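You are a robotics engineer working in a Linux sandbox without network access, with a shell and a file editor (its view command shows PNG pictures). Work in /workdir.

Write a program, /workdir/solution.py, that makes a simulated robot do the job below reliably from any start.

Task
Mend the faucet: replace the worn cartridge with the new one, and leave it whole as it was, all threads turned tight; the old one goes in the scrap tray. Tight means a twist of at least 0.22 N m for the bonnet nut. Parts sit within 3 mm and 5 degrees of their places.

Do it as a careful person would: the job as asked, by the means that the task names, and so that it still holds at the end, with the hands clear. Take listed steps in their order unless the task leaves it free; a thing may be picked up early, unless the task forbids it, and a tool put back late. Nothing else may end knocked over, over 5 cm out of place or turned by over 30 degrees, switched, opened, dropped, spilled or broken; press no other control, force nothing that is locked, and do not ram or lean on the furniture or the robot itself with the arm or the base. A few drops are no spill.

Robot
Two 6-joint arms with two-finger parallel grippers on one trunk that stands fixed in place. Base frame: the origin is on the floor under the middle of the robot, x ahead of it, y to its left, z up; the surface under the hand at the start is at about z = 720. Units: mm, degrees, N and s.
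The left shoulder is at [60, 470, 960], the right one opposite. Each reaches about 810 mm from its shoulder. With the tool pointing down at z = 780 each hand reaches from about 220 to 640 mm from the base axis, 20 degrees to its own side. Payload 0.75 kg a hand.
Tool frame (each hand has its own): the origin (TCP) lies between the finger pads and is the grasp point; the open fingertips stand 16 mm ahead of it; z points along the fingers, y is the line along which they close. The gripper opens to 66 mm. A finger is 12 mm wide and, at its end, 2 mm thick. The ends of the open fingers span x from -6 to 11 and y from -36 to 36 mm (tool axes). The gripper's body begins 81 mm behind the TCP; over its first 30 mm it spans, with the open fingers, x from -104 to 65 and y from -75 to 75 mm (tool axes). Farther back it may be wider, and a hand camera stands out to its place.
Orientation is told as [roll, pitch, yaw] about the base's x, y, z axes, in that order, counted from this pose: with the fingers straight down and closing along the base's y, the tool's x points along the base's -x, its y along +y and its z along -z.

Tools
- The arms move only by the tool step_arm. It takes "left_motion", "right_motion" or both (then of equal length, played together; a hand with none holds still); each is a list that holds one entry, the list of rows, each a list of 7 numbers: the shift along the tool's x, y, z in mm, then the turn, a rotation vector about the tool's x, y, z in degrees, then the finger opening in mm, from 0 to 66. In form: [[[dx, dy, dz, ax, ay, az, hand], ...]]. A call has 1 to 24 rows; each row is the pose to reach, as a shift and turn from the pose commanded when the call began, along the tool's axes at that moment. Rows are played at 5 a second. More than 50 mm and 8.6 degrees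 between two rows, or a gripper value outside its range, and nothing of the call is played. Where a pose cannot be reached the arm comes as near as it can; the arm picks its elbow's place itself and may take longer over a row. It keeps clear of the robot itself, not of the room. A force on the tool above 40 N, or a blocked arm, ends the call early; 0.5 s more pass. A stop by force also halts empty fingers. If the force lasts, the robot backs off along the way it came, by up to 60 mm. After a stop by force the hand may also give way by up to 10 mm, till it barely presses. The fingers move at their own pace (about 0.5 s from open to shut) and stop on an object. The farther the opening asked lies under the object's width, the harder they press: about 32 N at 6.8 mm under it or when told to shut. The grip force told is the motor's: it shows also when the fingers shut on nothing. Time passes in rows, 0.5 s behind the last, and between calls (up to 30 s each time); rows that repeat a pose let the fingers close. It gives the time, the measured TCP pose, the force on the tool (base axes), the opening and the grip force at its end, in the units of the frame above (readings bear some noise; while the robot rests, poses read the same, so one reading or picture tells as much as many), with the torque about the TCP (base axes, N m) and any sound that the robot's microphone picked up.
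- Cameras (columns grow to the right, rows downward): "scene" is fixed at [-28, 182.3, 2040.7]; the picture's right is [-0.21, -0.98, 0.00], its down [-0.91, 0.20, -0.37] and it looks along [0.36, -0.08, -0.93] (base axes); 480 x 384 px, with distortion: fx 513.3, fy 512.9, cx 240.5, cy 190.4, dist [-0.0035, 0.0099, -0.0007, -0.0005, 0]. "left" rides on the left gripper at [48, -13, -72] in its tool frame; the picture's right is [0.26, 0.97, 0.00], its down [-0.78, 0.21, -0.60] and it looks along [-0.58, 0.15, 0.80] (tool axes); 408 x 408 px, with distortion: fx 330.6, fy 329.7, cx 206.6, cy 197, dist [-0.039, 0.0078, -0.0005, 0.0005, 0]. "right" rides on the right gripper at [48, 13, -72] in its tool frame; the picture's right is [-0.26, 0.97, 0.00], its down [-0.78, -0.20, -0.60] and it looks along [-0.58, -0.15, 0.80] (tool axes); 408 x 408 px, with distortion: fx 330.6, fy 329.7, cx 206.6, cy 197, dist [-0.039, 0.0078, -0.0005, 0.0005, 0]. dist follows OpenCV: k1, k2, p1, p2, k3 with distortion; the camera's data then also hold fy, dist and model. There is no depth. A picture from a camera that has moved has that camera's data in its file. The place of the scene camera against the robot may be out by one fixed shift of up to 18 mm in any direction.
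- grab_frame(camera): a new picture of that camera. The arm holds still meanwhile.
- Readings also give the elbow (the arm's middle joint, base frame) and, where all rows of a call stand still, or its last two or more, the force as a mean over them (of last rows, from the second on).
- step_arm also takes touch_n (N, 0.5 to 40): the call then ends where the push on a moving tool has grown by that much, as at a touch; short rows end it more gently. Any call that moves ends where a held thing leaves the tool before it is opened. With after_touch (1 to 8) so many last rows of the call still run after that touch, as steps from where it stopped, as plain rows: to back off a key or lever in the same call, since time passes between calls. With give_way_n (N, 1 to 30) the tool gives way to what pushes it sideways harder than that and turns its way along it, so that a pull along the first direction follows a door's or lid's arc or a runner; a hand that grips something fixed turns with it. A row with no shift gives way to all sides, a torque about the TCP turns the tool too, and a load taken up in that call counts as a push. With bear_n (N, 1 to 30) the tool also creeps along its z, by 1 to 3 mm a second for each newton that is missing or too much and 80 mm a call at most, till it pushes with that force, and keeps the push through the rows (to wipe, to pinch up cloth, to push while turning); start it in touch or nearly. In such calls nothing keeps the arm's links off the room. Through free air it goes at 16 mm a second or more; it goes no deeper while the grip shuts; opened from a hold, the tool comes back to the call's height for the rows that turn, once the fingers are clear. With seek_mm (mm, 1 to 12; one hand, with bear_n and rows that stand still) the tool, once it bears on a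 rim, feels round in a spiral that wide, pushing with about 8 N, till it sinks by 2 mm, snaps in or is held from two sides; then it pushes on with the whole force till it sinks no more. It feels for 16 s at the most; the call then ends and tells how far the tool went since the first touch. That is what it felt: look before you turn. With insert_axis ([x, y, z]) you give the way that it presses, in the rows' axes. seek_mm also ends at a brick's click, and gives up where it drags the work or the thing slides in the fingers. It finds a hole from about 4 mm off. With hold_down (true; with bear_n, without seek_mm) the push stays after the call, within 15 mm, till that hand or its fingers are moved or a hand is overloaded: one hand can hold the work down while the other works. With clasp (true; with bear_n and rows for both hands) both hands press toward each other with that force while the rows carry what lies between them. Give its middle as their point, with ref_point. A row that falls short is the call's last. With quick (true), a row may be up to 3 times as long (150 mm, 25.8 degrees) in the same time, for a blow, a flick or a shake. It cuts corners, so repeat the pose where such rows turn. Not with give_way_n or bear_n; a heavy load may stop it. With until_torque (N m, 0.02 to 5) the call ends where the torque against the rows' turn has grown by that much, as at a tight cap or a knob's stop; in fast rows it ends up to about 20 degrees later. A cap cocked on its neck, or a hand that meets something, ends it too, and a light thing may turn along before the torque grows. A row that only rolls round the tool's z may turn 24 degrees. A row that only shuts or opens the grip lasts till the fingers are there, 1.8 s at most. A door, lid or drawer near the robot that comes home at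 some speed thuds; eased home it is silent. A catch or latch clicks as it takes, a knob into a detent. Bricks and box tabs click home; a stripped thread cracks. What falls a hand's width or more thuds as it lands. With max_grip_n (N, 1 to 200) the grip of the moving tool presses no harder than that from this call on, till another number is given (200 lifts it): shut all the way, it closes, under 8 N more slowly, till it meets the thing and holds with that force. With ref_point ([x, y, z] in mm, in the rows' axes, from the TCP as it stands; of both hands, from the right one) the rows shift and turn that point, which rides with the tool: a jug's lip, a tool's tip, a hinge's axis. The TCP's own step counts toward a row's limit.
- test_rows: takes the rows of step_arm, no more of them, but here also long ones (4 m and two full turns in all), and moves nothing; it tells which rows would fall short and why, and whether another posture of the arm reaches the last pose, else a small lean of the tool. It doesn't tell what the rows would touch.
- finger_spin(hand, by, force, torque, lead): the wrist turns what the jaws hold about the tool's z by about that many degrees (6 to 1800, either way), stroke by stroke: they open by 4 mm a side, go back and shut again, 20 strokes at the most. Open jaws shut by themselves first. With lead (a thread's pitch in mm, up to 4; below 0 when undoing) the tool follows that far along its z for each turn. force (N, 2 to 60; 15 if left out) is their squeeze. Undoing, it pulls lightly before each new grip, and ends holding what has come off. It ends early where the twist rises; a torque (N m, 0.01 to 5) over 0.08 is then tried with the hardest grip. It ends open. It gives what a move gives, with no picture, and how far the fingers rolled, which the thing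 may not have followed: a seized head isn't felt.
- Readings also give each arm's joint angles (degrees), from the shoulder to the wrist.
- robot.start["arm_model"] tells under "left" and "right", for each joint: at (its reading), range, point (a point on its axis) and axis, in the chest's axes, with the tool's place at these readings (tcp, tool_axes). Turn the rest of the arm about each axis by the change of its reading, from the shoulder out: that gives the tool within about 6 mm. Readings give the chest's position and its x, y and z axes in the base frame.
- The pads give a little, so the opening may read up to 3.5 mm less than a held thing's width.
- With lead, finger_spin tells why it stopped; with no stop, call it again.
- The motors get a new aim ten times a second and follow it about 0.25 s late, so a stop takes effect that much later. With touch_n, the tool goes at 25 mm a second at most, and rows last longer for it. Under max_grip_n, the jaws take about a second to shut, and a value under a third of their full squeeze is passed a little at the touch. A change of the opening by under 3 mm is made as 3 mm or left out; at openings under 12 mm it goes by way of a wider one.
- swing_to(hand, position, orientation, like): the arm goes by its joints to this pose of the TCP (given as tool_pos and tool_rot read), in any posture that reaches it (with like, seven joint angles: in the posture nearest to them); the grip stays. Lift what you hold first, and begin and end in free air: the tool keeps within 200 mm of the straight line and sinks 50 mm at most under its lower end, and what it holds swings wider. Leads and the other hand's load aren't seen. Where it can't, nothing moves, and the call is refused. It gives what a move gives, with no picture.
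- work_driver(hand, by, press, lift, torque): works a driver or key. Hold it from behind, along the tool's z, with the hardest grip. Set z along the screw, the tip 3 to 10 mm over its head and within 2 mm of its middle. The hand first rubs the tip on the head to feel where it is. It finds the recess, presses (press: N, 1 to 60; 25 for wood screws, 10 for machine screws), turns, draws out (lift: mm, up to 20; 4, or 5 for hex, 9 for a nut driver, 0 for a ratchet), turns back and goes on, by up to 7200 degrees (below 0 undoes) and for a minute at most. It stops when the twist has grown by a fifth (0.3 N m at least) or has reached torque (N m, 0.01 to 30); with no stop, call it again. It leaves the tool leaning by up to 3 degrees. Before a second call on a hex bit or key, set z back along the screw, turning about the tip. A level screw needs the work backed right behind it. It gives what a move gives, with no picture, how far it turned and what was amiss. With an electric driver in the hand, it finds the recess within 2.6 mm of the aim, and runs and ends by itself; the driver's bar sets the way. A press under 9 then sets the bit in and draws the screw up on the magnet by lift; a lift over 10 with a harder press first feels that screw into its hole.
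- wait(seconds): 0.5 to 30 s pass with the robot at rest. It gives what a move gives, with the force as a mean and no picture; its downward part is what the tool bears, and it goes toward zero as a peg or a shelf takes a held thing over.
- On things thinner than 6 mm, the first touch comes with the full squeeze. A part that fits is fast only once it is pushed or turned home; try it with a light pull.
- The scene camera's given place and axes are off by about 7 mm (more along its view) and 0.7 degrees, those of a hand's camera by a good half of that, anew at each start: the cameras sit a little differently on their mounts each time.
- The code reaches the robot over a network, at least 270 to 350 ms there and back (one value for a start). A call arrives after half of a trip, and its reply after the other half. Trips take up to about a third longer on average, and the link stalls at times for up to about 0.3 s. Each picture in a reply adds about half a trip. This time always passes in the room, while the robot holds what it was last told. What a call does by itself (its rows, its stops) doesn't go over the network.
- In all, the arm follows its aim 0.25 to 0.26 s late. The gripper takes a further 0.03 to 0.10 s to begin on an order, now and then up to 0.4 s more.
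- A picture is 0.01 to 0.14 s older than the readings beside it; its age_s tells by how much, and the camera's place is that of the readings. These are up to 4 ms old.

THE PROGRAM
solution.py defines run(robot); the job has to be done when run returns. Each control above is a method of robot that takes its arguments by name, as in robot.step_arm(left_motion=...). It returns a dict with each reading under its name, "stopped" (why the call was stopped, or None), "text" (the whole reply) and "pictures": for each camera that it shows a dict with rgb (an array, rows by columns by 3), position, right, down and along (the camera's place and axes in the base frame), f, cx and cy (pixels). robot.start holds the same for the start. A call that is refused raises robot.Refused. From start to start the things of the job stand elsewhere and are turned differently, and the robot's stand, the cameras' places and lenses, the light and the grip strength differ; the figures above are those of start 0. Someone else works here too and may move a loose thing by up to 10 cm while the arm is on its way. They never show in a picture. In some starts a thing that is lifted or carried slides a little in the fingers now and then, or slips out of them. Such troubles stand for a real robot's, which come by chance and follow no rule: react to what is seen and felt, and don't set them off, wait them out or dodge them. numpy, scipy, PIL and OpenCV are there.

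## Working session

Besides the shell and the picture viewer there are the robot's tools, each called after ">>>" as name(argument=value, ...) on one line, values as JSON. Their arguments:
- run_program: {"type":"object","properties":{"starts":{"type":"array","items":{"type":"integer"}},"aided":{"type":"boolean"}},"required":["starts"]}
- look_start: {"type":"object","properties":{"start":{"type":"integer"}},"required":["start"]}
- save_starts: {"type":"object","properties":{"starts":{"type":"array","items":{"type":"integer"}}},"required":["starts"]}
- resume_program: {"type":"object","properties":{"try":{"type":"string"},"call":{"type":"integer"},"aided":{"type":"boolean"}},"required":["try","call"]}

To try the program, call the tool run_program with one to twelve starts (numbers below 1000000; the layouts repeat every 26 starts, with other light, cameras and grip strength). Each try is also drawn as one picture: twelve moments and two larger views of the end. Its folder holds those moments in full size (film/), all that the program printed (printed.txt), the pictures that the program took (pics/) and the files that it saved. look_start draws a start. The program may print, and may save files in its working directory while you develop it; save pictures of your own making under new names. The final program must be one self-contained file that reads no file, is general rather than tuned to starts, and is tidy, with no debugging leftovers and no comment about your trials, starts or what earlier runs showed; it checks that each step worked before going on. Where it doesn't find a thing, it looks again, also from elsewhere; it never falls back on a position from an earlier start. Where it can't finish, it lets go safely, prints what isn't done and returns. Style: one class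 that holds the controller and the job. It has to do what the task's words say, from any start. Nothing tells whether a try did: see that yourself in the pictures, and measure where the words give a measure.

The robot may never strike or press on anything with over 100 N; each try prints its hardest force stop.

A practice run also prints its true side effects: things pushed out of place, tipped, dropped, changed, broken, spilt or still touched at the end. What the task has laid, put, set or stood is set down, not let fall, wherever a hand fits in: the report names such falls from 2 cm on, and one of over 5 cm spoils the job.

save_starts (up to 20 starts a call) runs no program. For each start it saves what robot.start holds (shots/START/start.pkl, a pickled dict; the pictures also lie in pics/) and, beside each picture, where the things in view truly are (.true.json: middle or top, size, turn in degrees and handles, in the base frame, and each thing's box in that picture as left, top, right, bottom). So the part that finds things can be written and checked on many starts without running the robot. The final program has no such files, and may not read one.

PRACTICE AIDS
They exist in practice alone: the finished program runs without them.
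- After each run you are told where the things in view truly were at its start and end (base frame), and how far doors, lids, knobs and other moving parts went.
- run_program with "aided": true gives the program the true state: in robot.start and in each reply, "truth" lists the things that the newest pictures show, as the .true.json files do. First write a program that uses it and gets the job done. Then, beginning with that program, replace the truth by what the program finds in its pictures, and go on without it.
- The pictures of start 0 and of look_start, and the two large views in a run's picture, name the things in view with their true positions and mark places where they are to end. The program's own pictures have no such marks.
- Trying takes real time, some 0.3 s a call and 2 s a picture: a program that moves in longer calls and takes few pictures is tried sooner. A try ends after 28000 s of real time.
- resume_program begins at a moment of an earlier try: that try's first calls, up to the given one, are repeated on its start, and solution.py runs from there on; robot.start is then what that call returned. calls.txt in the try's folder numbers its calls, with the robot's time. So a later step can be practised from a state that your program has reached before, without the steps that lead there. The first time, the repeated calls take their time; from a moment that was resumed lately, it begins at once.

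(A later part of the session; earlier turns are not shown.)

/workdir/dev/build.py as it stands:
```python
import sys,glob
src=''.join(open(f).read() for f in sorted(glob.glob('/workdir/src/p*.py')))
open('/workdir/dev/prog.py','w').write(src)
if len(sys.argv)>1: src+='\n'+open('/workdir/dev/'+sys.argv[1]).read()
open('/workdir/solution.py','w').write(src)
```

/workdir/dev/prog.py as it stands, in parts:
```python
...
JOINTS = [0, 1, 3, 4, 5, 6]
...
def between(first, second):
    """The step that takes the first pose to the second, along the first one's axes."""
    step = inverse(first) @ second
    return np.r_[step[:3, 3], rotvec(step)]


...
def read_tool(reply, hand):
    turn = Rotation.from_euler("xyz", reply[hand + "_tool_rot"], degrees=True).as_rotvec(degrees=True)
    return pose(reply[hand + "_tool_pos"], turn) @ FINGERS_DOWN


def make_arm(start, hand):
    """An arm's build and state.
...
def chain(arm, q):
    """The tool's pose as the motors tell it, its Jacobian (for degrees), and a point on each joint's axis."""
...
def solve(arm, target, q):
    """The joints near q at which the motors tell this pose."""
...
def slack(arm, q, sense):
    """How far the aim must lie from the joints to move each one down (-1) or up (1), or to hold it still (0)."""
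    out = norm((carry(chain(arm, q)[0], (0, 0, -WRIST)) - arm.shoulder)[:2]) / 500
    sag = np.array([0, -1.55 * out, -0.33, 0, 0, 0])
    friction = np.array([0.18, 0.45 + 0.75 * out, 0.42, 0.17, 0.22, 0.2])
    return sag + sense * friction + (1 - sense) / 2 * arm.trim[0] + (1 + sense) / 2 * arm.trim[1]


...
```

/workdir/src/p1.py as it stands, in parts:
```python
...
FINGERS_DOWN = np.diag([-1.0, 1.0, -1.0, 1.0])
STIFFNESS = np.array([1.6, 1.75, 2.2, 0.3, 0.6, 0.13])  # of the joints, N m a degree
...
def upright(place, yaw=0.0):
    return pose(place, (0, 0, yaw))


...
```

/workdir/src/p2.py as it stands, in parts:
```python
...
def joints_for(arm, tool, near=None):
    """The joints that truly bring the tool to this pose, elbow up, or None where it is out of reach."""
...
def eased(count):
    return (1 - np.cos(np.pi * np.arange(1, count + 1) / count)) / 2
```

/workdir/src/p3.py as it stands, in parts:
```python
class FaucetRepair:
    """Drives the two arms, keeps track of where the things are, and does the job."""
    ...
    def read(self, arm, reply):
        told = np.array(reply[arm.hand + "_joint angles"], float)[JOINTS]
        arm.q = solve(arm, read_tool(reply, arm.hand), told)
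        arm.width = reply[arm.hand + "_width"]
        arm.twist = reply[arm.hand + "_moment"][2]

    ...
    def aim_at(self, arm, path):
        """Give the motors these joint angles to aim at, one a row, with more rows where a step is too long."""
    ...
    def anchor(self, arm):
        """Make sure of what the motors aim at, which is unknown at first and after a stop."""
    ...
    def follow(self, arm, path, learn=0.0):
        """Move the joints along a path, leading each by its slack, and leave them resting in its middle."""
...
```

>>> run_program(starts=[4,9])

```text
start 4: the program ran to its end; ended at 172 s after 79 calls; force stops 0; side effects: none; picture: runs/015_start4/film.png
truly, at the start (base frame, mm): new cartridge middle [295.0, 37.0, 758.0], turned 145.0 degrees; trim dome middle [420.0, 50.0, 856.0], turned -90.0 degrees; faucet lever middle [389.0, 50.0, 892.0], turned -90.0 degrees; scrap tray top [410.0, -240.0, 724.0], turned -90.0 degrees; scrap tray middle [410.0, -240.0, 734.0], turned -90.0 degrees
truly, at the end (base frame, mm): new cartridge middle [295.0, 37.0, 758.0], turned 145.0 degrees; trim dome middle [420.0, 50.0, 856.0], turned -90.0 degrees; faucet lever middle [389.0, 50.0, 892.0], turned -90.0 degrees; scrap tray top [410.0, -240.0, 724.0], turned -90.0 degrees; scrap tray middle [410.0, -240.0, 734.0], turned -90.0 degrees; faucet leaflet middle [770.0, -88.0, 853.0], turned -80.0 degrees
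e
  want [ 0.01  0.73  1.85 -0.03 -2.71  0.13] miss [ 0.02 -0.33  0.35 -0.00 -0.02 -0.36] tool [-1.03 -1.26  0.70] 
  want [ 0.02 -1.13 -1.48 -0.00  2.61 -0.36] miss [-0.01 -0.12  0.23  0.06  0.16 -0.11] tool [-1.02 -1.36 -0.30] 
8 495.38469227959433 [ 44.56  28.96  67.56   0.04  83.49  84.24]
  want [-7.19  9.00 -9.00  0.06  8.59  9.00] miss [-0.07 -0.13  0.24 -0.02  0.09 -0.15] tool [ 0.58 -1.36 -0.10] 
  want [-0.07 -0.13  0.24  0.00  0.09  0.00] miss [ 0.06 -0.06 -0.29  0.04  0.15 -0.07] tool [-0.58  0.74  2.00] 
  want [ 0.06 -0.06 -0.29  0.00  0.15 -0.22] miss [-0.00 -0.02 -0.18 -0.01  0.10 -0.18] tool [ 0.10  0.39  1.10] 
  want [ 0.00  0.00 -0.18  0.00  0.10 -0.18] miss [-0.01  0.00 -0.11  0.11 -0.06  0.09] tool [-0.22  0.70  0.55] 
  want [ 0.00  0.00 -0.11  0.12 -0.06  0.00] miss [-0.01  0.02  0.41  0.16  0.00 -0.01] tool [-0.64 -1.60 -2.32] 
  want [-0.02  0.00  0.41  0.16  0.00  0.00] miss [ 0.05 -0.07  0.05 -0.07 -0.30  0.09] tool [-0.07  0.84  0.39] 
  want [ 0.05 -0.06  0.05 -0.07 -0.29  0.17] miss [ 0.03  0.06 -0.09 -0.00  0.04  0.05] tool [-0.27  0.28 -0.00] 
True
9 552.0294775103157 [ 52.11  44.73  39.83   0.03  95.45  57.12]
  want [ 7.59  9.00 -9.00 -0.01  9.00 -9.00] miss [-0.10 -0.28  0.36  0.02 -0.31 -0.06] tool [ 0.76 -0.51  0.80] 
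  want [-0.10 -0.28  0.36  0.00 -0.31  0.00] miss [ 0.01 -0.21  0.10 -0.05 -0.03 -0.09] tool [-0.00 -0.23  1.50] 
  want [ 0.00 -0.21  0.10  0.00  0.00  0.00] miss [ 0.06  0.21 -0.56 -0.08  0.18  0.05] tool [ 0.33  1.01  0.90] 
  want [ 0.06  0.21 -0.56 -0.11  0.16  0.00] miss [ 0.04  0.04  0.31  0.08 -0.29 -0.00] tool [-0.53  0.48 -2.00] 
  want [ 0.04  0.04  0.31  0.08 -0.29  0.00] miss [ 0.02  0.13  0.01 -0.14 -0.11  0.06] tool [ 0.40  0.16 -1.30] 
  want [ 0.02  0.13  0.00 -0.14 -0.11  0.00] miss [-0.09  0.06 -0.03  0.03  0.09 -0.10] tool [ 0.49 -0.61 -0.44] 
  want [-0.09  0.06  0.00  0.00  0.09  0.00] miss [-0.07  0.02  0.33 -0.00 -0.19  0.01] tool [ 0.43 -0.64 -1.88] 
  want [-0.07  0.02  0.31  0.00 -0.19  0.00] miss [-0.00  0.14 -0.66 -0.03  0.52 -0.13] tool [ 0.19  0.08  2.10] 
  want [ 0.00  0.14 -0.66  0.00  0.52 -0.25] miss [ 0.03  0.02 -0.05 -0.05  0.12  0.17] tool [-0.18 -0.18  0.10] 
True
  want [ 0.02 -0.35  3.50 -0.05 -3.07  0.16] miss [ 0.01 -0.04  0.48  0.03 -0.30 -0.34] tool [-0.46 -0.32 -2.10] 
  want [ 0.01  0.33 -3.07  0.03  2.89 -0.34] miss [ 0.02  0.30 -0.04  0.03 -0.12 -0.03] tool [ 0.05  0.63 -2.70] 
[[-0.04  0.19  0.50  0.11  0.53  0.12]
 [-0.05  0.22 -0.74 -0.20 -0.63  0.13]]

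start 9: the program ran to its end; ended at 189 s after 86 calls; force stops 0; side effects: none; picture: runs/015_start9/film.png
truly, at the start (base frame, mm): new cartridge middle [329.0, -97.0, 758.0], turned -73.0 degrees; trim dome middle [420.0, 50.0, 856.0], turned -90.0 degrees; faucet lever middle [389.0, 50.0, 892.0], turned -90.0 degrees; scrap tray top [468.0, -92.0, 724.0], turned 178.0 degrees; scrap tray middle [468.0, -92.0, 734.0], turned 178.0 degrees
truly, at the end (base frame, mm): new cartridge middle [329.0, -97.0, 758.0], turned -73.0 degrees; trim dome middle [420.0, 50.0, 856.0], turned -90.0 degrees; faucet lever middle [389.0, 50.0, 892.0], turned -90.0 degrees; scrap tray top [468.0, -92.0, 724.0], turned 178.0 degrees; scrap tray middle [468.0, -92.0, 734.0], turned 178.0 degrees; faucet leaflet middle [770.0, 78.0, 853.0], turned -85.0 degrees
2  0.06  0.25] tool [ 0.14 -0.21 -0.20] 
True
7 419.2639078574324 [ 51.75  13.80  91.14   0.03  75.08  56.41]
  want [ 6.25 -5.03  7.50 -0.18 -2.44  9.00] miss [-0.15 -0.29  0.12  0.05 -0.28 -0.25] tool [ 0.99 -0.19  1.50] 
  want [-0.15 -0.29  0.12  0.05 -0.28 -0.25] miss [-0.09 -0.10  0.02 -0.03 -0.06  0.04] tool [ 0.70 -0.32  0.60] 
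  want [-0.09 -0.10  0.00  0.00 -0.06  0.00] miss [ 0.04 -0.06  0.01  0.00 -0.11  0.13] tool [-0.08  0.46  0.40] 
True
  want [ 0.04  0.74  1.85 -0.03 -2.73  0.17] miss [-0.02 -0.16 -0.05  0.06  0.12 -0.32] tool [-0.12 -0.08  1.40] 
  want [-0.02 -0.95 -1.87  0.06  2.74 -0.32] miss [-0.02 -0.04 -0.11 -0.11  0.31  0.13] tool [ 0.14 -0.77  0.80] 
8 495.38469227959433 [ 44.57  28.93  67.57   0.04  83.50  84.24]
  want [-7.20  9.00 -9.00 -0.11  8.73  9.00] miss [-0.07  0.22 -0.24 -0.00  0.03 -0.05] tool [ 0.71  0.83 -0.60] 
  want [-0.07  0.22 -0.24  0.00  0.00  0.00] miss [ 0.01  0.21 -0.28  0.07  0.35  0.07] tool [-0.30 -0.05 -0.40] 
True
9 552.0294775103157 [ 52.12  44.70  39.87   0.03  95.45  57.13]
  want [ 7.56  9.00 -9.00  0.06  9.00 -9.00] miss [ 0.03 -1.25  1.64 -0.03 -0.89  0.07] tool [-1.07 -1.37  3.50] 
  want [ 0.03 -1.25  1.64  0.00 -0.89  0.00] miss [ 0.03 -0.41  0.58 -0.13  0.08 -0.01] tool [-0.93 -1.79  0.90] 
  want [ 0.03 -0.41  0.58 -0.16  0.08  0.00] miss [-0.04 -0.34  0.72 -0.03 -0.52  0.04] tool [ 0.26 -0.55 -0.50] 
  want [-0.04 -0.34  0.72  0.00 -0.52  0.00] miss [-0.07 -0.29  1.46  0.07 -0.67 -0.12] tool [-0.71 -1.88 -4.80] 
  want [-0.07 -0.29  1.46  0.00 -0.67  0.00] miss [-0.01  0.37 -0.16 -0.06  0.01 -0.15] tool [ 0.49  0.20 -2.70] 
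  want [ 0.00  0.37 -0.16  0.00  0.00 -0.17] miss [-0.01 -0.22  0.47 -0.03  0.18  0.22] tool [-0.95 -1.81 -0.30] 
  want [-0.02 -0.22  0.47 -0.05  0.20  0.22] miss [-0.00  0.37 -0.86  0.20  0.74 -0.14] tool [-0.53  0.38  0.90] 
  want [ 0.00  0.37 -0.86  0.20  0.74  0.00] miss [ 0.04 -0.02  0.22 -0.05 -0.12 -0.08] tool [-0.32 -0.08 -1.00] 
  want [ 0.04  0.00  0.22 -0.05 -0.12 -0.22] miss [-0.01  0.02 -1.06 -0.01  0.70  0.03] tool [ 0.56  0.58  5.35] 
  want [ 0.00  0.00 -1.06  0.00  0.70  0.00] miss [ 0.02 -0.01 -0.18  0.01  0.18  0.02] tool [-0.22  0.00  1.01] 
False
  want [ 0.00 -0.38  3.38  0.00 -3.00  0.05] miss [-0.01  0.77 -0.73  0.00 -0.04  0.04] tool [ 1.34  1.95 -3.60] 
  want [-0.01  1.14 -4.29 -0.00  3.14  0.04] miss [ 0.09  0.58 -1.08 -0.11  0.66 -0.18] tool [ 0.12  1.04 -0.00] 
[[ 0.03  0.12 -0.13  0.19  0.06  0.15]
 [-0.06  0.25  0.09 -0.11  0.14 -0.16]]
```

```bash
cd /workdir/dev; cat > /tmp/a.py <<'E'
import sys; sys.path.insert(0,'/workdir/dev')
from prog import *; import pickle
np.set_printoptions(precision=2,suppress=True,linewidth=220,floatmode='fixed',sign=' ')
n=9
st=pickle.load(open(f'../shots/{n}/start.pkl','rb')); a=make_arm(st,'left')
for h,q0,path,q1,tr,learn in pickle.load(open(f'../runs/015_start{n}/log.pkl','rb')):
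    a.trim=tr; sense=np.zeros(6)
    for b,q in zip([q0]+path,path): sense=np.clip(sense+(q-b)/.02,-1,1)
    aim=path[-1]+slack(a,path[-1],sense); rest=path[-1]+slack(a,path[-1],0)
    print(len(path),'%.0f'%q1[2],' | '.join('%+d %+.2f %+.2f %+.2f'%(round(sense[j]),np.clip(q1[j]-q0[j],-9,9),aim[j]-q1[j],rest[j]-q1[j]) for j in (0,1,2,3,4)))
E
python /tmp/a.py
```

```text
14 94 +1 +9.00 +0.22 +0.04 | +1 +9.00 -0.34 -1.32 | -1 -9.00 -0.61 -0.19 | +1 +0.24 +0.04 -0.13 | -1 -3.67 -0.28 -0.06
14 67 +1 +2.71 +0.10 -0.08 | +1 +9.00 -0.12 -1.32 | -1 -9.00 -1.13 -0.71 | -1 -0.26 -0.07 +0.10 | -1 -3.89 -0.04 +0.18
1 67 -1 -0.25 -0.01 +0.15 | +1 +0.04 -0.05 -1.30 | -1 -0.09 -1.23 -0.72 | +1 +0.22 +0.05 -0.10 | +1 +0.00 +0.40 +0.22
1 66 +1 +0.13 +0.18 +0.09 | +1 +0.18 -0.04 -1.39 | -1 -0.33 -1.16 -0.52 | -1 -0.29 +0.05 +0.15 | +1 +0.08 +0.49 +0.23
1 66 +1 +0.10 +0.11 +0.00 | +0 -0.03 -1.37 -1.37 | +1 +0.03 +0.11 -0.53 | +1 +0.19 +0.05 +0.02 | +1 +0.46 +0.10 -0.20
1 66 -1 -0.05 -0.05 +0.03 | +1 +0.31 -0.32 -1.66 | +0 -0.28 -0.25 -0.25 | +0 -0.02 +0.06 +0.06 | -1 +0.07 -0.57 -0.42
1 66 +0 -0.02 +0.05 +0.05 | -1 -0.52 -2.49 -1.25 | +1 +0.47 -0.07 -0.71 | +0 +0.03 +0.01 +0.01 | -1 -0.87 -0.08 +0.26
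1 66 +0 +0.01 +0.02 +0.02 | +1 +0.18 -0.19 -1.33 | -1 -0.48 -0.86 -0.30 | +0 -0.02 +0.06 +0.06 | +1 +0.39 +0.21 +0.04
1 66 +0 -0.01 +0.05 +0.05 | +1 +0.03 -0.17 -1.34 | +1 +0.37 -0.09 -0.54 | +0 -0.02 +0.06 +0.06 | +0 -0.30 +0.32 +0.32
1 66 +0 +0.03 +0.01 +0.01 | +1 +0.16 -0.31 -1.49 | -1 -0.29 -0.69 -0.27 | +0 -0.07 +0.11 +0.11 | +1 +0.42 +0.12 -0.06
1 66 -1 -0.05 -0.03 +0.06 | -1 -0.10 -2.57 -1.44 | +1 -0.17 +0.33 -0.00 | +1 +0.07 +0.08 +0.06 | -1 +0.40 -0.65 -0.49
14 95 +1 +9.00 +0.09 +0.01 | -1 -9.00 -2.29 -1.30 | +1 +9.00 +0.38 -0.11 | +1 +0.08 +0.07 +0.04 | -1 -9.00 -0.42 -0.08
1 96 -1 -0.01 -0.06 +0.00 | -1 -0.15 -2.23 -1.19 | +1 +0.29 +0.16 -0.36 | +0 +0.00 +0.04 +0.04 | +1 -0.14 +0.41 +0.10
1 96 -1 -0.04 -0.08 +0.01 | +0 +0.03 -1.20 -1.20 | -1 -0.06 -0.83 -0.36 | +0 +0.01 +0.04 +0.04 | +1 -0.07 +0.70 +0.27
1 96 +0 +0.00 +0.01 +0.01 | -1 -0.23 -2.04 -0.99 | -1 +0.03 -0.93 -0.43 | +0 -0.00 +0.04 +0.04 | +1 +0.21 +0.76 +0.20
5 97 +0 +0.03 +0.00 -0.01 | +1 +1.13 -0.22 -1.20 | +1 +1.69 +0.19 -0.36 | -1 +0.10 -0.09 -0.07 | -1 -2.72 -0.29 +0.32
5 96 -1 -0.06 -0.04 +0.05 | -1 -0.97 -2.05 -1.10 | -1 -1.54 -1.18 -0.63 | -1 -0.03 -0.07 -0.04 | +1 +2.91 +0.68 +0.12
14 68 -1 -2.08 -0.04 +0.05 | +1 +9.00 -0.44 -1.52 | -1 -9.00 -0.57 +0.04 | -1 -0.16 +0.01 +0.07 | +1 +9.00 +0.14 -0.40
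1 68 +1 +0.06 +0.09 +0.00 | -1 -0.11 -2.49 -1.44 | +1 +0.68 -0.02 -0.52 | +1 +0.07 +0.06 +0.02 | -1 -0.65 -0.31 +0.12
1 68 +0 -0.04 +0.05 +0.05 | +0 +0.01 -1.45 -1.45 | -1 -0.09 -0.93 -0.52 | +0 +0.01 +0.01 +0.01 | +1 +0.36 +0.18 -0.22
1 68 +1 -0.02 +0.14 +0.06 | -1 -0.01 -2.45 -1.44 | -1 -0.06 -0.97 -0.51 | +0 -0.02 +0.05 +0.05 | -1 -0.50 -0.11 +0.17
1 68 +1 -0.00 +0.18 +0.08 | +0 -0.09 -1.35 -1.35 | -1 +0.30 -1.33 -0.84 | +0 +0.01 +0.02 +0.02 | +1 -0.07 +0.52 +0.33
1 68 +1 -0.05 +0.30 +0.17 | +1 -0.04 -0.26 -1.31 | -1 -0.44 -1.19 -0.55 | +0 +0.07 -0.05 -0.05 | +1 +0.54 +0.21 -0.10
1 68 +1 +0.11 +0.28 +0.10 | +1 +0.07 -0.23 -1.34 | +1 +0.40 -0.32 -0.93 | -1 -0.12 +0.03 +0.07 | -1 -0.04 -0.36 -0.16
1 68 +0 -0.01 +0.12 +0.12 | +1 -0.00 -0.19 -1.31 | -1 -0.58 -0.97 -0.49 | +1 +0.05 +0.06 +0.04 | -1 +0.08 -0.65 -0.34
1 68 +0 +0.02 +0.09 +0.09 | +1 -0.05 -0.06 -1.23 | +1 +0.26 -0.27 -0.65 | +0 -0.01 +0.06 +0.06 | -1 -0.49 -0.39 +0.03
1 68 +0 +0.02 +0.09 +0.09 | +1 +0.05 -0.03 -1.23 | +0 -0.08 -0.56 -0.56 | +0 +0.15 -0.10 -0.10 | +1 +0.17 +0.29 -0.06
14 44 +1 +2.24 +0.18 +0.01 | +1 +9.00 -0.48 -1.78 | -1 -9.00 -0.35 +0.03 | -1 -0.08 -0.07 -0.05 | +1 +9.00 -0.14 -0.49
1 45 -1 -0.03 -0.14 +0.01 | -1 -0.09 -3.00 -1.78 | +1 +0.69 -0.29 -0.54 | -1 -0.08 -0.04 +0.01 | -1 -0.91 +0.06 +0.31
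1 45 -1 -0.13 -0.07 +0.11 | -1 -0.95 -2.30 -0.96 | +0 +0.44 -0.96 -0.96 | +0 +0.03 -0.01 -0.01 | +1 +0.11 +0.46 +0.40
1 44 +1 +0.19 +0.09 -0.06 | +1 +0.95 -0.57 -1.71 | -1 -0.99 -0.23 +0.01 | +0 +0.03 -0.02 -0.02 | +1 +0.95 -0.16 -0.38
1 44 -1 +0.02 -0.23 -0.13 | -1 +0.02 -2.86 -1.84 | +1 +0.04 +0.21 +0.16 | -1 -0.16 +0.05 +0.10 | -1 -0.57 -0.03 -0.00
1 44 -1 -0.28 -0.11 +0.07 | -1 -0.02 -3.11 -1.95 | +1 +0.30 +0.30 +0.06 | +1 +0.06 +0.09 +0.07 | +0 +0.22 -0.23 -0.23
1 45 +1 -0.00 +0.24 +0.12 | -1 -0.12 -3.24 -1.96 | +1 +0.46 -0.01 -0.33 | +0 +0.19 -0.13 -0.13 | -1 -0.23 -0.01 +0.01
1 44 +1 +0.24 +0.14 -0.06 | -1 -0.44 -2.92 -1.58 | -1 -0.38 -0.26 -0.05 | -1 -0.15 +0.01 +0.04 | +0 +0.11 -0.11 -0.11
1 45 -1 -0.23 -0.02 +0.13 | +1 +0.13 -0.36 -1.59 | +1 +0.38 -0.22 -0.38 | +0 +0.05 +0.00 +0.00 | -1 +0.20 -0.31 -0.30
1 45 +1 +0.07 +0.21 +0.11 | +1 +0.08 -0.32 -1.61 | -1 +0.08 -0.62 -0.57 | -1 +0.12 -0.17 -0.14 | -1 -0.35 -0.20 -0.06
5 47 +1 +0.16 +0.09 -0.03 | -1 +0.01 -3.07 -1.75 | +1 +2.46 +0.17 -0.02 | -1 -0.26 -0.05 +0.05 | -1 -2.99 -0.15 -0.04
5 44 -1 -0.16 +0.01 +0.10 | +1 +0.54 -0.82 -2.18 | -1 -3.47 +0.12 +0.40 | +1 +0.07 +0.09 -0.02 | +1 +3.34 -0.28 -0.37
14 52 -1 -9.00 -0.07 +0.02 | -1 -4.91 -2.34 -1.12 | +1 +8.28 -0.83 -0.99 | +1 +0.15 -0.03 -0.14 | -1 -3.92 +0.43 +0.46
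1 51 -1 -0.03 -0.05 +0.05 | +1 +0.53 -0.44 -1.53 | -1 -1.06 -0.08 -0.05 | -1 -0.18 -0.07 +0.01 | +1 +1.04 -0.55 -0.45
1 51 +0 +0.04 +0.00 +0.00 | +1 +0.03 -0.38 -1.52 | +1 -0.20 +0.18 +0.24 | +1 -0.02 +0.11 +0.06 | -1 -0.12 -0.23 -0.50
1 52 -1 -0.05 -0.04 +0.06 | +1 -0.02 -0.30 -1.47 | +1 +0.76 -0.24 -0.35 | +1 +0.30 -0.12 -0.21 | -1 -0.48 +0.01 -0.15
1 52 +0 +0.11 -0.05 -0.05 | +1 +0.02 -0.20 -1.43 | -1 +0.00 -0.46 -0.48 | -1 -0.23 -0.07 -0.07 | +1 -0.22 -0.08 +0.15
1 52 -1 -0.06 -0.07 +0.02 | +1 +0.04 -0.15 -1.42 | -1 +0.35 -1.11 -0.98 | +0 +0.02 -0.09 -0.09 | +1 -0.11 +0.35 +0.41
1 52 -1 +0.00 -0.10 +0.01 | +1 -0.05 -0.06 -1.35 | -1 -0.44 -1.07 -0.74 | +0 +0.02 -0.09 -0.09 | +1 +0.77 -0.03 -0.16
1 51 -1 +0.03 -0.18 -0.05 | +1 -0.01 +0.03 -1.31 | -1 -0.23 -1.03 -0.61 | +0 +0.05 -0.13 -0.13 | -1 +0.03 -0.33 -0.30
1 51 -1 -0.07 -0.17 -0.01 | +1 +0.13 +0.01 -1.38 | +0 -0.13 -0.47 -0.47 | -1 -0.09 -0.06 -0.07 | -1 -0.34 -0.25 -0.09
1 51 +0 +0.03 -0.04 -0.04 | -1 -0.05 -2.71 -1.33 | +1 -0.12 +0.06 -0.36 | +0 -0.00 -0.07 -0.07 | +1 +0.17 -0.10 -0.24
14 89 +1 +9.00 +0.26 +0.10 | -1 -9.00 -1.91 -0.70 | +1 +9.00 -0.38 -0.91 | +1 -0.16 +0.10 +0.10 | -1 -9.00 +0.08 +0.17
1 89 +1 +0.07 +0.24 +0.06 | +1 +0.71 -0.19 -1.32 | -1 -0.80 -0.63 -0.20 | +1 -0.04 +0.13 +0.14 | +1 +0.45 -0.18 -0.19
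1 89 +1 +0.10 +0.17 -0.03 | -1 -0.06 -2.39 -1.42 | +1 +0.01 +0.21 -0.05 | +1 +0.07 +0.27 +0.17 | -1 -0.03 -0.18 -0.21
1 89 -1 -0.08 -0.16 +0.02 | -1 -0.33 -2.35 -1.23 | +1 +0.28 +0.29 -0.15 | +1 +0.26 +0.12 -0.03 | -1 -0.25 -0.03 -0.01
1 89 +0 +0.01 +0.00 +0.00 | +0 +0.03 -1.27 -1.27 | +1 -0.05 +0.44 -0.05 | -1 -0.26 +0.08 +0.19 | +1 +0.33 -0.32 -0.28
1 90 +0 +0.03 -0.02 -0.02 | -1 -0.54 -1.84 -0.72 | +1 +0.81 -0.24 -0.79 | +1 +0.15 +0.15 +0.10 | -1 -0.28 +0.06 -0.06
1 89 -1 -0.24 +0.05 +0.22 | +1 +0.37 +0.03 -0.89 | -1 -0.50 -0.84 -0.49 | +0 +0.07 +0.03 +0.03 | +1 +0.06 -0.23 -0.06
1 89 +1 +0.29 +0.10 +0.01 | +1 -0.04 +0.19 -0.79 | -1 -0.25 -0.70 -0.29 | -1 -0.07 +0.05 +0.10 | +1 +0.37 -0.54 -0.41
1 89 -1 -0.10 +0.03 +0.08 | +1 +0.30 +0.04 -1.01 | +1 +0.10 +0.02 -0.34 | +0 +0.08 +0.02 +0.02 | -1 -0.33 +0.06 -0.20
5 91 +1 +0.06 +0.07 +0.03 | +1 +0.88 -0.16 -1.16 | +1 +1.67 +0.21 -0.16 | -1 -0.06 +0.04 +0.08 | -1 -2.47 -0.06 -0.32
5 89 -1 -0.06 +0.04 +0.09 | -1 -0.81 -2.13 -1.18 | -1 -1.48 -0.89 -0.47 | -1 +0.05 -0.00 +0.03 | +1 +2.07 -0.06 +0.18
14 84 -1 -9.00 -0.14 -0.10 | +1 +3.61 -0.23 -1.26 | -1 -5.63 -0.79 -0.33 | -1 -0.09 +0.03 +0.08 | +1 +2.01 -0.04 +0.10
1 84 -1 -0.22 +0.00 +0.09 | -1 -0.25 -2.03 -1.04 | +0 +0.15 -0.49 -0.49 | +0 +0.14 -0.05 -0.05 | +1 -0.07 +0.15 +0.23
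1 84 +1 -0.02 +0.19 +0.13 | +1 +0.02 -0.07 -1.02 | -1 -0.05 -0.88 -0.43 | -1 +0.06 -0.18 -0.13 | +1 +0.25 +0.15 +0.10
14 91 +1 +6.41 +0.02 -0.07 | -1 -4.74 -2.21 -1.26 | +1 +7.38 +0.23 -0.26 | -1 -0.23 -0.08 +0.06 | -1 -2.16 -0.28 -0.21
1 91 -1 -0.06 -0.10 -0.05 | -1 -0.19 -2.17 -1.14 | +1 +0.10 +0.19 -0.33 | +1 +0.08 +0.12 -0.01 | -1 -0.21 -0.20 -0.06
1 91 -1 -0.13 -0.04 +0.05 | -1 -0.04 -2.21 -1.14 | +0 -0.01 -0.33 -0.33 | +0 -0.00 +0.01 +0.01 | -1 +0.04 -0.30 -0.13
5 93 +1 +0.06 +0.08 +0.00 | +1 +0.89 -0.17 -1.26 | +1 +1.90 +0.14 -0.39 | -1 -0.09 -0.05 +0.06 | -1 -2.85 -0.15 +0.06
5 91 -1 +0.00 -0.07 +0.00 | -1 -0.92 -2.23 -1.18 | -1 -1.77 -0.97 -0.46 | +1 +0.17 +0.00 -0.11 | +1 +2.44 +0.45 +0.27
14 68 -1 -7.12 -0.12 -0.05 | +1 +9.00 +0.00 -1.17 | -1 -9.00 -1.16 -0.62 | -1 -0.11 -0.11 +0.01 | +1 +8.70 +0.32 +0.07
1 68 -1 -0.08 -0.08 +0.01 | +1 +0.00 +0.11 -1.12 | -1 +0.03 -1.31 -0.71 | +0 -0.07 +0.08 +0.08 | +0 -0.35 +0.39 +0.39
14 38 +1 +7.53 +0.13 +0.04 | +1 +9.00 -1.24 -2.66 | -1 -9.00 +0.35 +1.08 | +1 +0.10 +0.09 -0.03 | +1 +9.00 -0.59 -0.85
1 39 +1 +0.00 +0.14 +0.04 | -1 -0.84 -3.23 -1.94 | +1 +1.06 +0.75 +0.14 | +0 +0.13 -0.13 -0.13 | -1 -0.97 -0.14 -0.00
1 39 +1 +0.07 +0.12 -0.00 | -1 -0.07 -3.49 -2.03 | +1 -0.13 +1.28 +0.48 | -1 -0.13 -0.14 -0.03 | +1 +0.60 -0.46 -0.57
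1 38 -1 +0.02 -0.15 -0.04 | -1 -0.05 -3.74 -2.14 | +1 -0.74 +2.42 +1.42 | +0 -0.07 +0.05 +0.05 | -1 +0.15 -0.82 -0.92
1 40 -1 -0.06 -0.15 -0.01 | -1 -0.66 -3.35 -1.61 | +1 +1.62 +1.20 +0.00 | +0 +0.06 -0.07 -0.07 | -1 -0.68 -0.54 -0.43
1 39 +0 +0.01 -0.02 -0.02 | +1 +0.59 -0.47 -2.06 | -1 -0.63 -0.57 +0.56 | +0 +0.03 -0.04 -0.04 | +0 -0.18 -0.26 -0.26
1 41 -1 -0.02 -0.15 -0.01 | -1 -0.60 -3.05 -1.55 | +1 +1.33 +0.37 -0.58 | -1 -0.25 +0.07 +0.19 | +1 -0.54 +0.39 +0.29
1 40 +0 -0.04 +0.03 +0.03 | +1 +0.39 -0.44 -1.79 | -1 -1.08 -0.45 +0.30 | +1 +0.25 +0.05 +0.01 | +1 +0.86 -0.06 -0.36
1 41 +1 +0.05 +0.12 -0.02 | +0 -0.02 -1.76 -1.76 | +1 +1.28 -0.22 -0.89 | -1 -0.05 +0.02 +0.04 | -1 -0.82 +0.16 +0.41
1 40 +0 -0.02 +0.00 +0.00 | +0 +0.01 -1.79 -1.79 | -1 -0.88 -0.67 -0.20 | +0 -0.01 +0.05 +0.05 | +1 +0.51 +0.15 +0.10
5 44 +0 +0.01 -0.00 -0.02 | -1 -1.15 -2.35 -1.01 | +1 +4.11 -0.30 -0.83 | +0 +0.00 +0.04 +0.04 | -1 -2.96 -0.18 -0.06
5 41 +0 -0.09 +0.02 +0.07 | +1 +0.56 +0.15 -1.07 | -1 -3.21 -1.71 -1.30 | +0 +0.11 -0.07 -0.07 | +1 +2.48 +0.77 +0.64
```

```bash
cd /workdir/dev; cat > /tmp/a.py <<'E'
import sys; sys.path.insert(0,'/workdir/dev')
from prog import *; import pickle,glob
np.set_printoptions(precision=2,suppress=True,linewidth=220,floatmode='fixed',sign=' ')
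st=pickle.load(open(f'../shots/4/start.pkl','rb')); a=make_arm(st,'left')
for f in sorted(glob.glob('../runs/01[0-4]*/log.pkl'))+['../runs/009_start4/log.pkl']:
    L=pickle.load(open(f,'rb'))
    L=[o for n,o in L[1]] if isinstance(L,tuple) else L
    try: L=[o for o in L if 'left_tool_pos' in o]
    except Exception as e: print(f,e); continue
    if not L: print(f,'none'); continue
    D=np.array([np.r_[solve(a,read_tool(o,'left'),q:=np.array(o['left_joint angles'])[JOINTS])-q,between(chain(a,q)[0],read_tool(o,'left'))] for o in L])
    print(f,len(D),'\n',D.mean(0),'\n',D.std(0))
print(L[3]['text'])
E
python /tmp/a.py
```

```text
../runs/010_start4/log.pkl 17 
 [-0.02  0.00  0.02  0.00 -0.01  0.00  0.09 -0.01  0.12  0.02  0.01 -0.03] 
 [ 0.03  0.04  0.08  0.05  0.06  0.04  0.33  0.21  0.27  0.04  0.04  0.05]
../runs/011_start4/log.pkl 17 
 [-0.02  0.01 -0.01 -0.03 -0.03 -0.03 -0.28  0.05  0.04  0.01 -0.04  0.02] 
 [ 0.03  0.06  0.09  0.04  0.06  0.03  0.26  0.25  0.34  0.06  0.05  0.04]
../runs/012_start4/log.pkl 3 
 [-0.03  0.01 -0.06  0.02  0.03 -0.04 -0.21  0.06 -0.17  0.02  0.00  0.01] 
 [ 0.02  0.02  0.09  0.02  0.03  0.04  0.16  0.25  0.31  0.05  0.02  0.06]Traceback (most recent call last):
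  File "/tmp/a.py", line 7, in <module>
    L=[o for n,o in L[1]] if isinstance(L,tuple) else L
             ^^^
ValueError: too many values to unpack (expected 2)
```

```bash
cd /workdir; cat > dev/x2.py <<'E'
import pickle
np.set_printoptions(precision=2,suppress=True,linewidth=220,floatmode='fixed',sign=' ')
def run(robot):
    s=FaucetRepair(robot); L,R=s.arms; log=[]
    r0=s.read
    def rd(arm,o):
        r0(arm,o); s.o=o
    s.read=rd
    s.anchor(R); g=joints_for(R,upright((270,-480,1060))@FINGERS_DOWN); q=R.q; s.follow(R,[q+(g-q)*t for t in eased(16)])
    a=L; s.anchor(a)
    g=joints_for(a,upright((418,52,965))@FINGERS_DOWN); q=a.q; s.follow(a,[q+(g-q)*t for t in eased(12)])
    a.anchored=False; s.anchor(a); base=solve(a,a.aim,a.q); q0=a.q; print(base,q0)
    def show(n,d):
        J=chain(a,a.q)[1]; W=np.r_[s.o['left_ft_force'],s.o['left_moment']]; tau=np.degrees(J[:3].T@W[:3])/1000+J[3:].T@W[3:]
        print(n,'cmd',d,'q',a.q-q0,'tau/K',-tau/STIFFNESS,'est',-tau/STIFFNESS+a.q-q0-d); log.append((n,d,a.q,s.o))
    def do(n,*ds):
        s.aim_at(a,[base+d for d in ds]+[base+ds[-1]]*10); show(n,ds[-1])
    Z=np.zeros(6); E=np.eye(6)
    for k in range(3): do('still',Z)
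    for v in(.1,.2,.3,.2,.1,0,-.1,-.2,0): do('j3   ',v*E[2])
    for k in range(4): do('j2 pl',.6*E[1],.6*E[1],Z)
    for v in(.05,.1,0,-.05,-.1,0): do('j1   ',v*E[0])
    for k in range(5): do('big  ',*[t*np.array([3,-5,10,0,-5,20]) for t in(.2,.5,.8,1,.8,.5,.2,.05)],Z)
    for k in range(3):
        turn = Rotation.from_matrix((a.aim @ FINGERS_DOWN)[:3, :3]).as_euler("xyz", degrees=True)
        s.read(a,robot.swing_to(hand='left',position=a.aim[:3,3].tolist(),orientation=turn.tolist(),like=np.insert(base,2,0).tolist())); do('swing',Z)
    print(s.o['text']); pickle.dump(log,open('log.pkl','wb'))
E
python dev/build.py x2.py
```

```text
(no output)
```

>>> run_program(starts=[9], aided=true)

```text
start 9: the program ran to its end; ended at 118 s after 38 calls; force stops 0; side effects: none; picture: runs/016_start9/film.png
truly, at the start (base frame, mm): new cartridge middle [329.0, -97.0, 758.0], turned -73.0 degrees; trim dome middle [420.0, 50.0, 856.0], turned -90.0 degrees; faucet lever middle [389.0, 50.0, 892.0], turned -90.0 degrees; scrap tray top [468.0, -92.0, 724.0], turned 178.0 degrees; scrap tray middle [468.0, -92.0, 734.0], turned 178.0 degrees
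truly, at the end (base frame, mm): new cartridge middle [329.0, -97.0, 758.0], turned -73.0 degrees; trim dome middle [420.0, 50.0, 856.0], turned -90.0 degrees; faucet lever middle [389.0, 50.0, 892.0], turned -90.0 degrees; scrap tray top [468.0, -92.0, 724.0], turned 178.0 degrees; scrap tray middle [468.0, -92.0, 734.0], turned 178.0 degrees; faucet leaflet middle [770.0, 78.0, 853.0], turned -85.0 degrees
 q [-0.15 -0.62  1.12  0.07 -0.58 -0.04] tau/K [ 0.03 -0.30 -0.08  0.18  0.23 -0.15] est [-0.02 -0.92  1.04  0.25 -0.35 -0.19]
j1    cmd [ 0.00  0.00  0.00  0.00  0.00  0.00] q [-0.14 -0.65  1.20  0.07 -0.62 -0.03] tau/K [ 0.01  1.24  1.51  0.22  3.91 -0.08] est [-0.13  0.59  2.71  0.28  3.29 -0.11]
big   cmd [ 0.00  0.00  0.00  0.00  0.00  0.00] q [ 0.14 -1.54  0.89 -0.13 -0.12  0.12] tau/K [-0.58 -1.40 -2.20 -0.94 -6.54 -0.30] est [-0.44 -2.94 -1.31 -1.07 -6.66 -0.18]
big   cmd [ 0.00  0.00  0.00  0.00  0.00  0.00] q [ 0.07 -0.74 -0.71 -0.07  0.61  0.26] tau/K [ 0.14  0.36 -0.14  0.21 -1.36 -0.23] est [ 0.21 -0.37 -0.86  0.14 -0.75  0.03]
big   cmd [ 0.00  0.00  0.00  0.00  0.00  0.00] q [-0.01 -1.21  0.24  0.08  0.11  0.20] tau/K [ 0.06 -1.27 -1.95  0.45 -6.00 -0.37] est [ 0.05 -2.47 -1.71  0.53 -5.89 -0.18]
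big   cmd [ 0.00  0.00  0.00  0.00  0.00  0.00] q [ 0.15 -1.05  0.08 -0.07  0.13  0.24] tau/K [-0.15 -1.59 -2.19 -0.52 -6.21 -0.09] est [ 0.00 -2.65 -2.11 -0.59 -6.08  0.15]
big   cmd [ 0.00  0.00  0.00  0.00  0.00  0.00] q [ 0.07 -1.02  0.07  0.01  0.17  0.17] tau/K [-0.14 -1.70 -2.26 -0.35 -6.34 -0.15] est [-0.07 -2.72 -2.19 -0.34 -6.18  0.02]
swing cmd [ 0.00  0.00  0.00  0.00  0.00  0.00] q [ 0.08 -0.98 -0.10 -0.07  0.23  0.27] tau/K [-0.14 -1.45 -1.88 -0.30 -5.20 -0.23] est [-0.06 -2.43 -1.98 -0.37 -4.97  0.04]
swing cmd [ 0.00  0.00  0.00  0.00  0.00  0.00] q [ 0.07 -0.90 -0.22 -0.07  0.28  0.26] tau/K [ 0.19  0.01 -0.33  0.34 -1.39 -0.15] est [ 0.26 -0.89 -0.55  0.28 -1.12  0.11]
swing cmd [ 0.00  0.00  0.00  0.00  0.00  0.00] q [ 0.02 -0.92 -0.01  0.01  0.15  0.22] tau/K [ 0.04 -0.09 -0.36  0.14 -1.37  0.23] est [ 0.06 -1.01 -0.37  0.15 -1.21  0.45]
t: 118.3
left_tool_pos: [418.6, 53.8, 976.6]
left_tool_rot: [-0.8, -0.5, 0.2]
left_ft_force: [-2.7, 3.4, -0.5]
left_mean force: [-3.05, 3.25, -0.04]
left_moment: [-0.03, -0.04, -0.03]
left_width: 66.1
left_finger_force: 0.1
left_joint angles: [49.2, 43.2, 0.0, 39.4, 0.1, 96.5, 49.4]
left_elbow: [223.1, 282.1, 1138.0]
right_tool_pos: [270.5, -479.9, 1061.0]
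right_tool_rot: [-0.2, -0.2, 0.2]
right_ft_force: [-0.1, -0.2, 0.2]
right_mean force: [0.0, 0.03, -0.08]
right_moment: [-0.01, -0.01, -0.01]
right_width: 66.1
right_finger_force: 0.1
right_joint angles: [-2.6, -28.4, 0.0, 116.8, -0.1, 91.4, -2.8]
right_elbow: [-29.9, -466.0, 1251.8]
left joints allow a turn about the tool's z of: [220.0, -120.0]
chest position: [-0.0, -0.1, 960.0]
chest axes: [[1.0, 0.0, 0.0], [0.0, 1.0, 0.0], [0.0, 0.0, 1.0]]
```

```bash
cd /workdir; head -36 runs/016_start9/printed.txt
```

```text
[ 49.19  42.30  39.36   0.09  96.25  49.15] [ 49.17  44.04  39.60   0.16  96.23  49.14]
still cmd [ 0.00  0.00  0.00  0.00  0.00  0.00] q [ 0.05 -0.15  0.20 -0.08 -0.11  0.04] tau/K [ 0.10 -0.35 -0.21  0.03 -0.17 -0.08] est [ 0.16 -0.50 -0.01 -0.05 -0.28 -0.03]
still cmd [ 0.00  0.00  0.00  0.00  0.00  0.00] q [ 0.06 -0.10  0.03 -0.08  0.00  0.05] tau/K [ 0.07 -0.37 -0.14  0.02  0.14  0.08] est [ 0.13 -0.47 -0.11 -0.06  0.14  0.13]
still cmd [ 0.00  0.00  0.00  0.00  0.00  0.00] q [ 0.03  0.08 -0.37 -0.08  0.23  0.02] tau/K [ 0.14 -0.40 -0.04  0.05  0.63 -0.08] est [ 0.17 -0.33 -0.41 -0.03  0.86 -0.06]
j3    cmd [ 0.00  0.00  0.10  0.00  0.00  0.00] q [ 0.03 -0.06 -0.03 -0.08  0.02  0.02] tau/K [ 0.23  0.70  1.11  0.25  3.33  0.54] est [ 0.26  0.64  0.98  0.17  3.35  0.56]
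j3    cmd [ 0.00  0.00  0.20  0.00  0.00  0.00] q [ 0.07 -0.07  0.03 -0.14  0.05  0.05] tau/K [ 0.13  0.86  1.36  0.20  4.09  0.15] est [ 0.20  0.79  1.19  0.05  4.14  0.21]
j3    cmd [ 0.00  0.00  0.30  0.00  0.00  0.00] q [ 0.02 -0.08  0.01 -0.00  0.07  0.02] tau/K [-0.34 -0.19 -0.06 -0.44  0.22 -0.38] est [-0.32 -0.27 -0.36 -0.44  0.29 -0.36]
j3    cmd [ 0.00  0.00  0.20  0.00  0.00  0.00] q [ 0.00 -0.13  0.09  0.00  0.04  0.00] tau/K [-0.10  0.34  0.52  0.01  1.58 -0.23] est [-0.10  0.21  0.41  0.01  1.63 -0.23]
j3    cmd [ 0.00  0.00  0.10  0.00  0.00  0.00] q [-0.01 -0.20  0.02  0.00  0.18 -0.01] tau/K [ 0.00 -1.08 -1.05  0.24 -2.38  0.16] est [-0.01 -1.28 -1.13  0.24 -2.21  0.15]
j3    cmd [ 0.00  0.00  0.00  0.00  0.00  0.00] q [-0.01 -0.07 -0.29 -0.00  0.36  0.09] tau/K [-0.02 -0.86 -0.75  0.14 -1.55 -0.15] est [-0.03 -0.93 -1.04  0.14 -1.19 -0.06]
j3    cmd [-0.00 -0.00 -0.10 -0.00 -0.00 -0.00] q [-0.01 -0.25  0.07 -0.02 -0.11  0.09] tau/K [-0.10  1.33  1.59 -0.33  4.19  0.38] est [-0.11  1.09  1.76 -0.36  4.08  0.47]
j3    cmd [-0.00 -0.00 -0.20 -0.00 -0.00 -0.00] q [-0.01 -0.17 -0.14 -0.02  0.03 -0.01] tau/K [-0.06 -1.05 -0.93 -0.35 -1.90  0.23] est [-0.07 -1.22 -0.87 -0.37 -1.86  0.22]
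j3    cmd [ 0.00  0.00  0.00  0.00  0.00  0.00] q [-0.02 -0.22  0.23 -0.01 -0.15 -0.03] tau/K [-0.49  0.96  1.60 -1.06  4.92  0.15] est [-0.51  0.74  1.83 -1.07  4.77  0.12]
j2 pl cmd [ 0.00  0.00  0.00  0.00  0.00  0.00] q [-0.04 -0.30  0.33  0.07 -0.10  0.07] tau/K [-0.44 -0.78 -0.70 -0.66 -1.36 -0.38] est [-0.48 -1.08 -0.37 -0.60 -1.46 -0.31]
j2 pl cmd [ 0.00  0.00  0.00  0.00  0.00  0.00] q [-0.00 -0.35  1.62 -0.03 -0.77  0.09] tau/K [-0.04 -0.08  0.75 -0.24  3.27  0.31] est [-0.04 -0.43  2.37 -0.28  2.49  0.40]
j2 pl cmd [ 0.00  0.00  0.00  0.00  0.00  0.00] q [-0.02 -0.44  1.52 -0.03 -0.58  0.07] tau/K [ 0.13 -0.65 -0.24  0.41  0.23 -0.00] est [ 0.11 -1.09  1.27  0.38 -0.35  0.07]
j2 pl cmd [ 0.00  0.00  0.00  0.00  0.00  0.00] q [-0.02 -0.44  0.74 -0.07 -0.22  0.07] tau/K [-0.01 -0.28 -0.13  0.10 -0.25 -0.31] est [-0.03 -0.72  0.61  0.03 -0.47 -0.24]
j1    cmd [ 0.05  0.00  0.00  0.00  0.00  0.00] q [-0.05 -0.47  0.94 -0.00 -0.47  0.05] tau/K [ 0.06  0.02  0.59  0.23  2.43  0.08] est [-0.04 -0.45  1.53  0.23  1.96  0.13]
j1    cmd [ 0.10  0.00  0.00  0.00  0.00  0.00] q [-0.01 -0.54  1.01 -0.08 -0.54  0.08] tau/K [-0.00 -0.33  0.04  0.11  0.86 -0.23] est [-0.11 -0.87  1.05  0.04  0.32 -0.15]
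j1    cmd [ 0.00  0.00  0.00  0.00  0.00  0.00] q [-0.05 -0.51  0.93 -0.00 -0.43  0.05] tau/K [-0.50  0.34  0.96 -0.78  3.38 -0.15] est [-0.55 -0.17  1.89 -0.78  2.95 -0.10]
j1    cmd [-0.05 -0.00 -0.00 -0.00 -0.00 -0.00] q [-0.06 -0.56  1.04 -0.00 -0.47  0.04] tau/K [-0.11  0.66  1.26 -0.06  3.98 -0.08] est [-0.13  0.10  2.30 -0.06  3.51 -0.04]
j1    cmd [-0.10 -0.00 -0.00 -0.00 -0.00 -0.00] q [-0.15 -0.62  1.12  0.07 -0.58 -0.04] tau/K [ 0.03 -0.30 -0.08  0.18  0.23 -0.15] est [-0.02 -0.92  1.04  0.25 -0.35 -0.19]
j1    cmd [ 0.00  0.00  0.00  0.00  0.00  0.00] q [-0.14 -0.65  1.20  0.07 -0.62 -0.03] tau/K [ 0.01  1.24  1.51  0.22  3.91 -0.08] est [-0.13  0.59  2.71  0.28  3.29 -0.11]
big   cmd [ 0.00  0.00  0.00  0.00  0.00  0.00] q [ 0.14 -1.54  0.89 -0.13 -0.12  0.12] tau/K [-0.58 -1.40 -2.20 -0.94 -6.54 -0.30] est [-0.44 -2.94 -1.31 -1.07 -6.66 -0.18]
big   cmd [ 0.00  0.00  0.00  0.00  0.00  0.00] q [ 0.07 -0.74 -0.71 -0.07  0.61  0.26] tau/K [ 0.14  0.36 -0.14  0.21 -1.36 -0.23] est [ 0.21 -0.37 -0.86  0.14 -0.75  0.03]
big   cmd [ 0.00  0.00  0.00  0.00  0.00  0.00] q [-0.01 -1.21  0.24  0.08  0.11  0.20] tau/K [ 0.06 -1.27 -1.95  0.45 -6.00 -0.37] est [ 0.05 -2.47 -1.71  0.53 -5.89 -0.18]
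big   cmd [ 0.00  0.00  0.00  0.00  0.00  0.00] q [ 0.15 -1.05  0.08 -0.07  0.13  0.24] tau/K [-0.15 -1.59 -2.19 -0.52 -6.21 -0.09] est [ 0.00 -2.65 -2.11 -0.59 -6.08  0.15]
big   cmd [ 0.00  0.00  0.00  0.00  0.00  0.00] q [ 0.07 -1.02  0.07  0.01  0.17  0.17] tau/K [-0.14 -1.70 -2.26 -0.35 -6.34 -0.15] est [-0.07 -2.72 -2.19 -0.34 -6.18  0.02]
swing cmd [ 0.00  0.00  0.00  0.00  0.00  0.00] q [ 0.08 -0.98 -0.10 -0.07  0.23  0.27] tau/K [-0.14 -1.45 -1.88 -0.30 -5.20 -0.23] est [-0.06 -2.43 -1.98 -0.37 -4.97  0.04]
swing cmd [ 0.00  0.00  0.00  0.00  0.00  0.00] q [ 0.07 -0.90 -0.22 -0.07  0.28  0.26] tau/K [ 0.19  0.01 -0.33  0.34 -1.39 -0.15] est [ 0.26 -0.89 -0.55  0.28 -1.12  0.11]
swing cmd [ 0.00  0.00  0.00  0.00  0.00  0.00] q [ 0.02 -0.92 -0.01  0.01  0.15  0.22] tau/K [ 0.04 -0.09 -0.36  0.14 -1.37  0.23] est [ 0.06 -1.01 -0.37  0.15 -1.21  0.45]
t: 118.3
left_tool_pos: [418.6, 53.8, 976.6]
left_tool_rot: [-0.8, -0.5, 0.2]
left_ft_force: [-2.7, 3.4, -0.5]
left_mean force: [-3.05, 3.25, -0.04]
```

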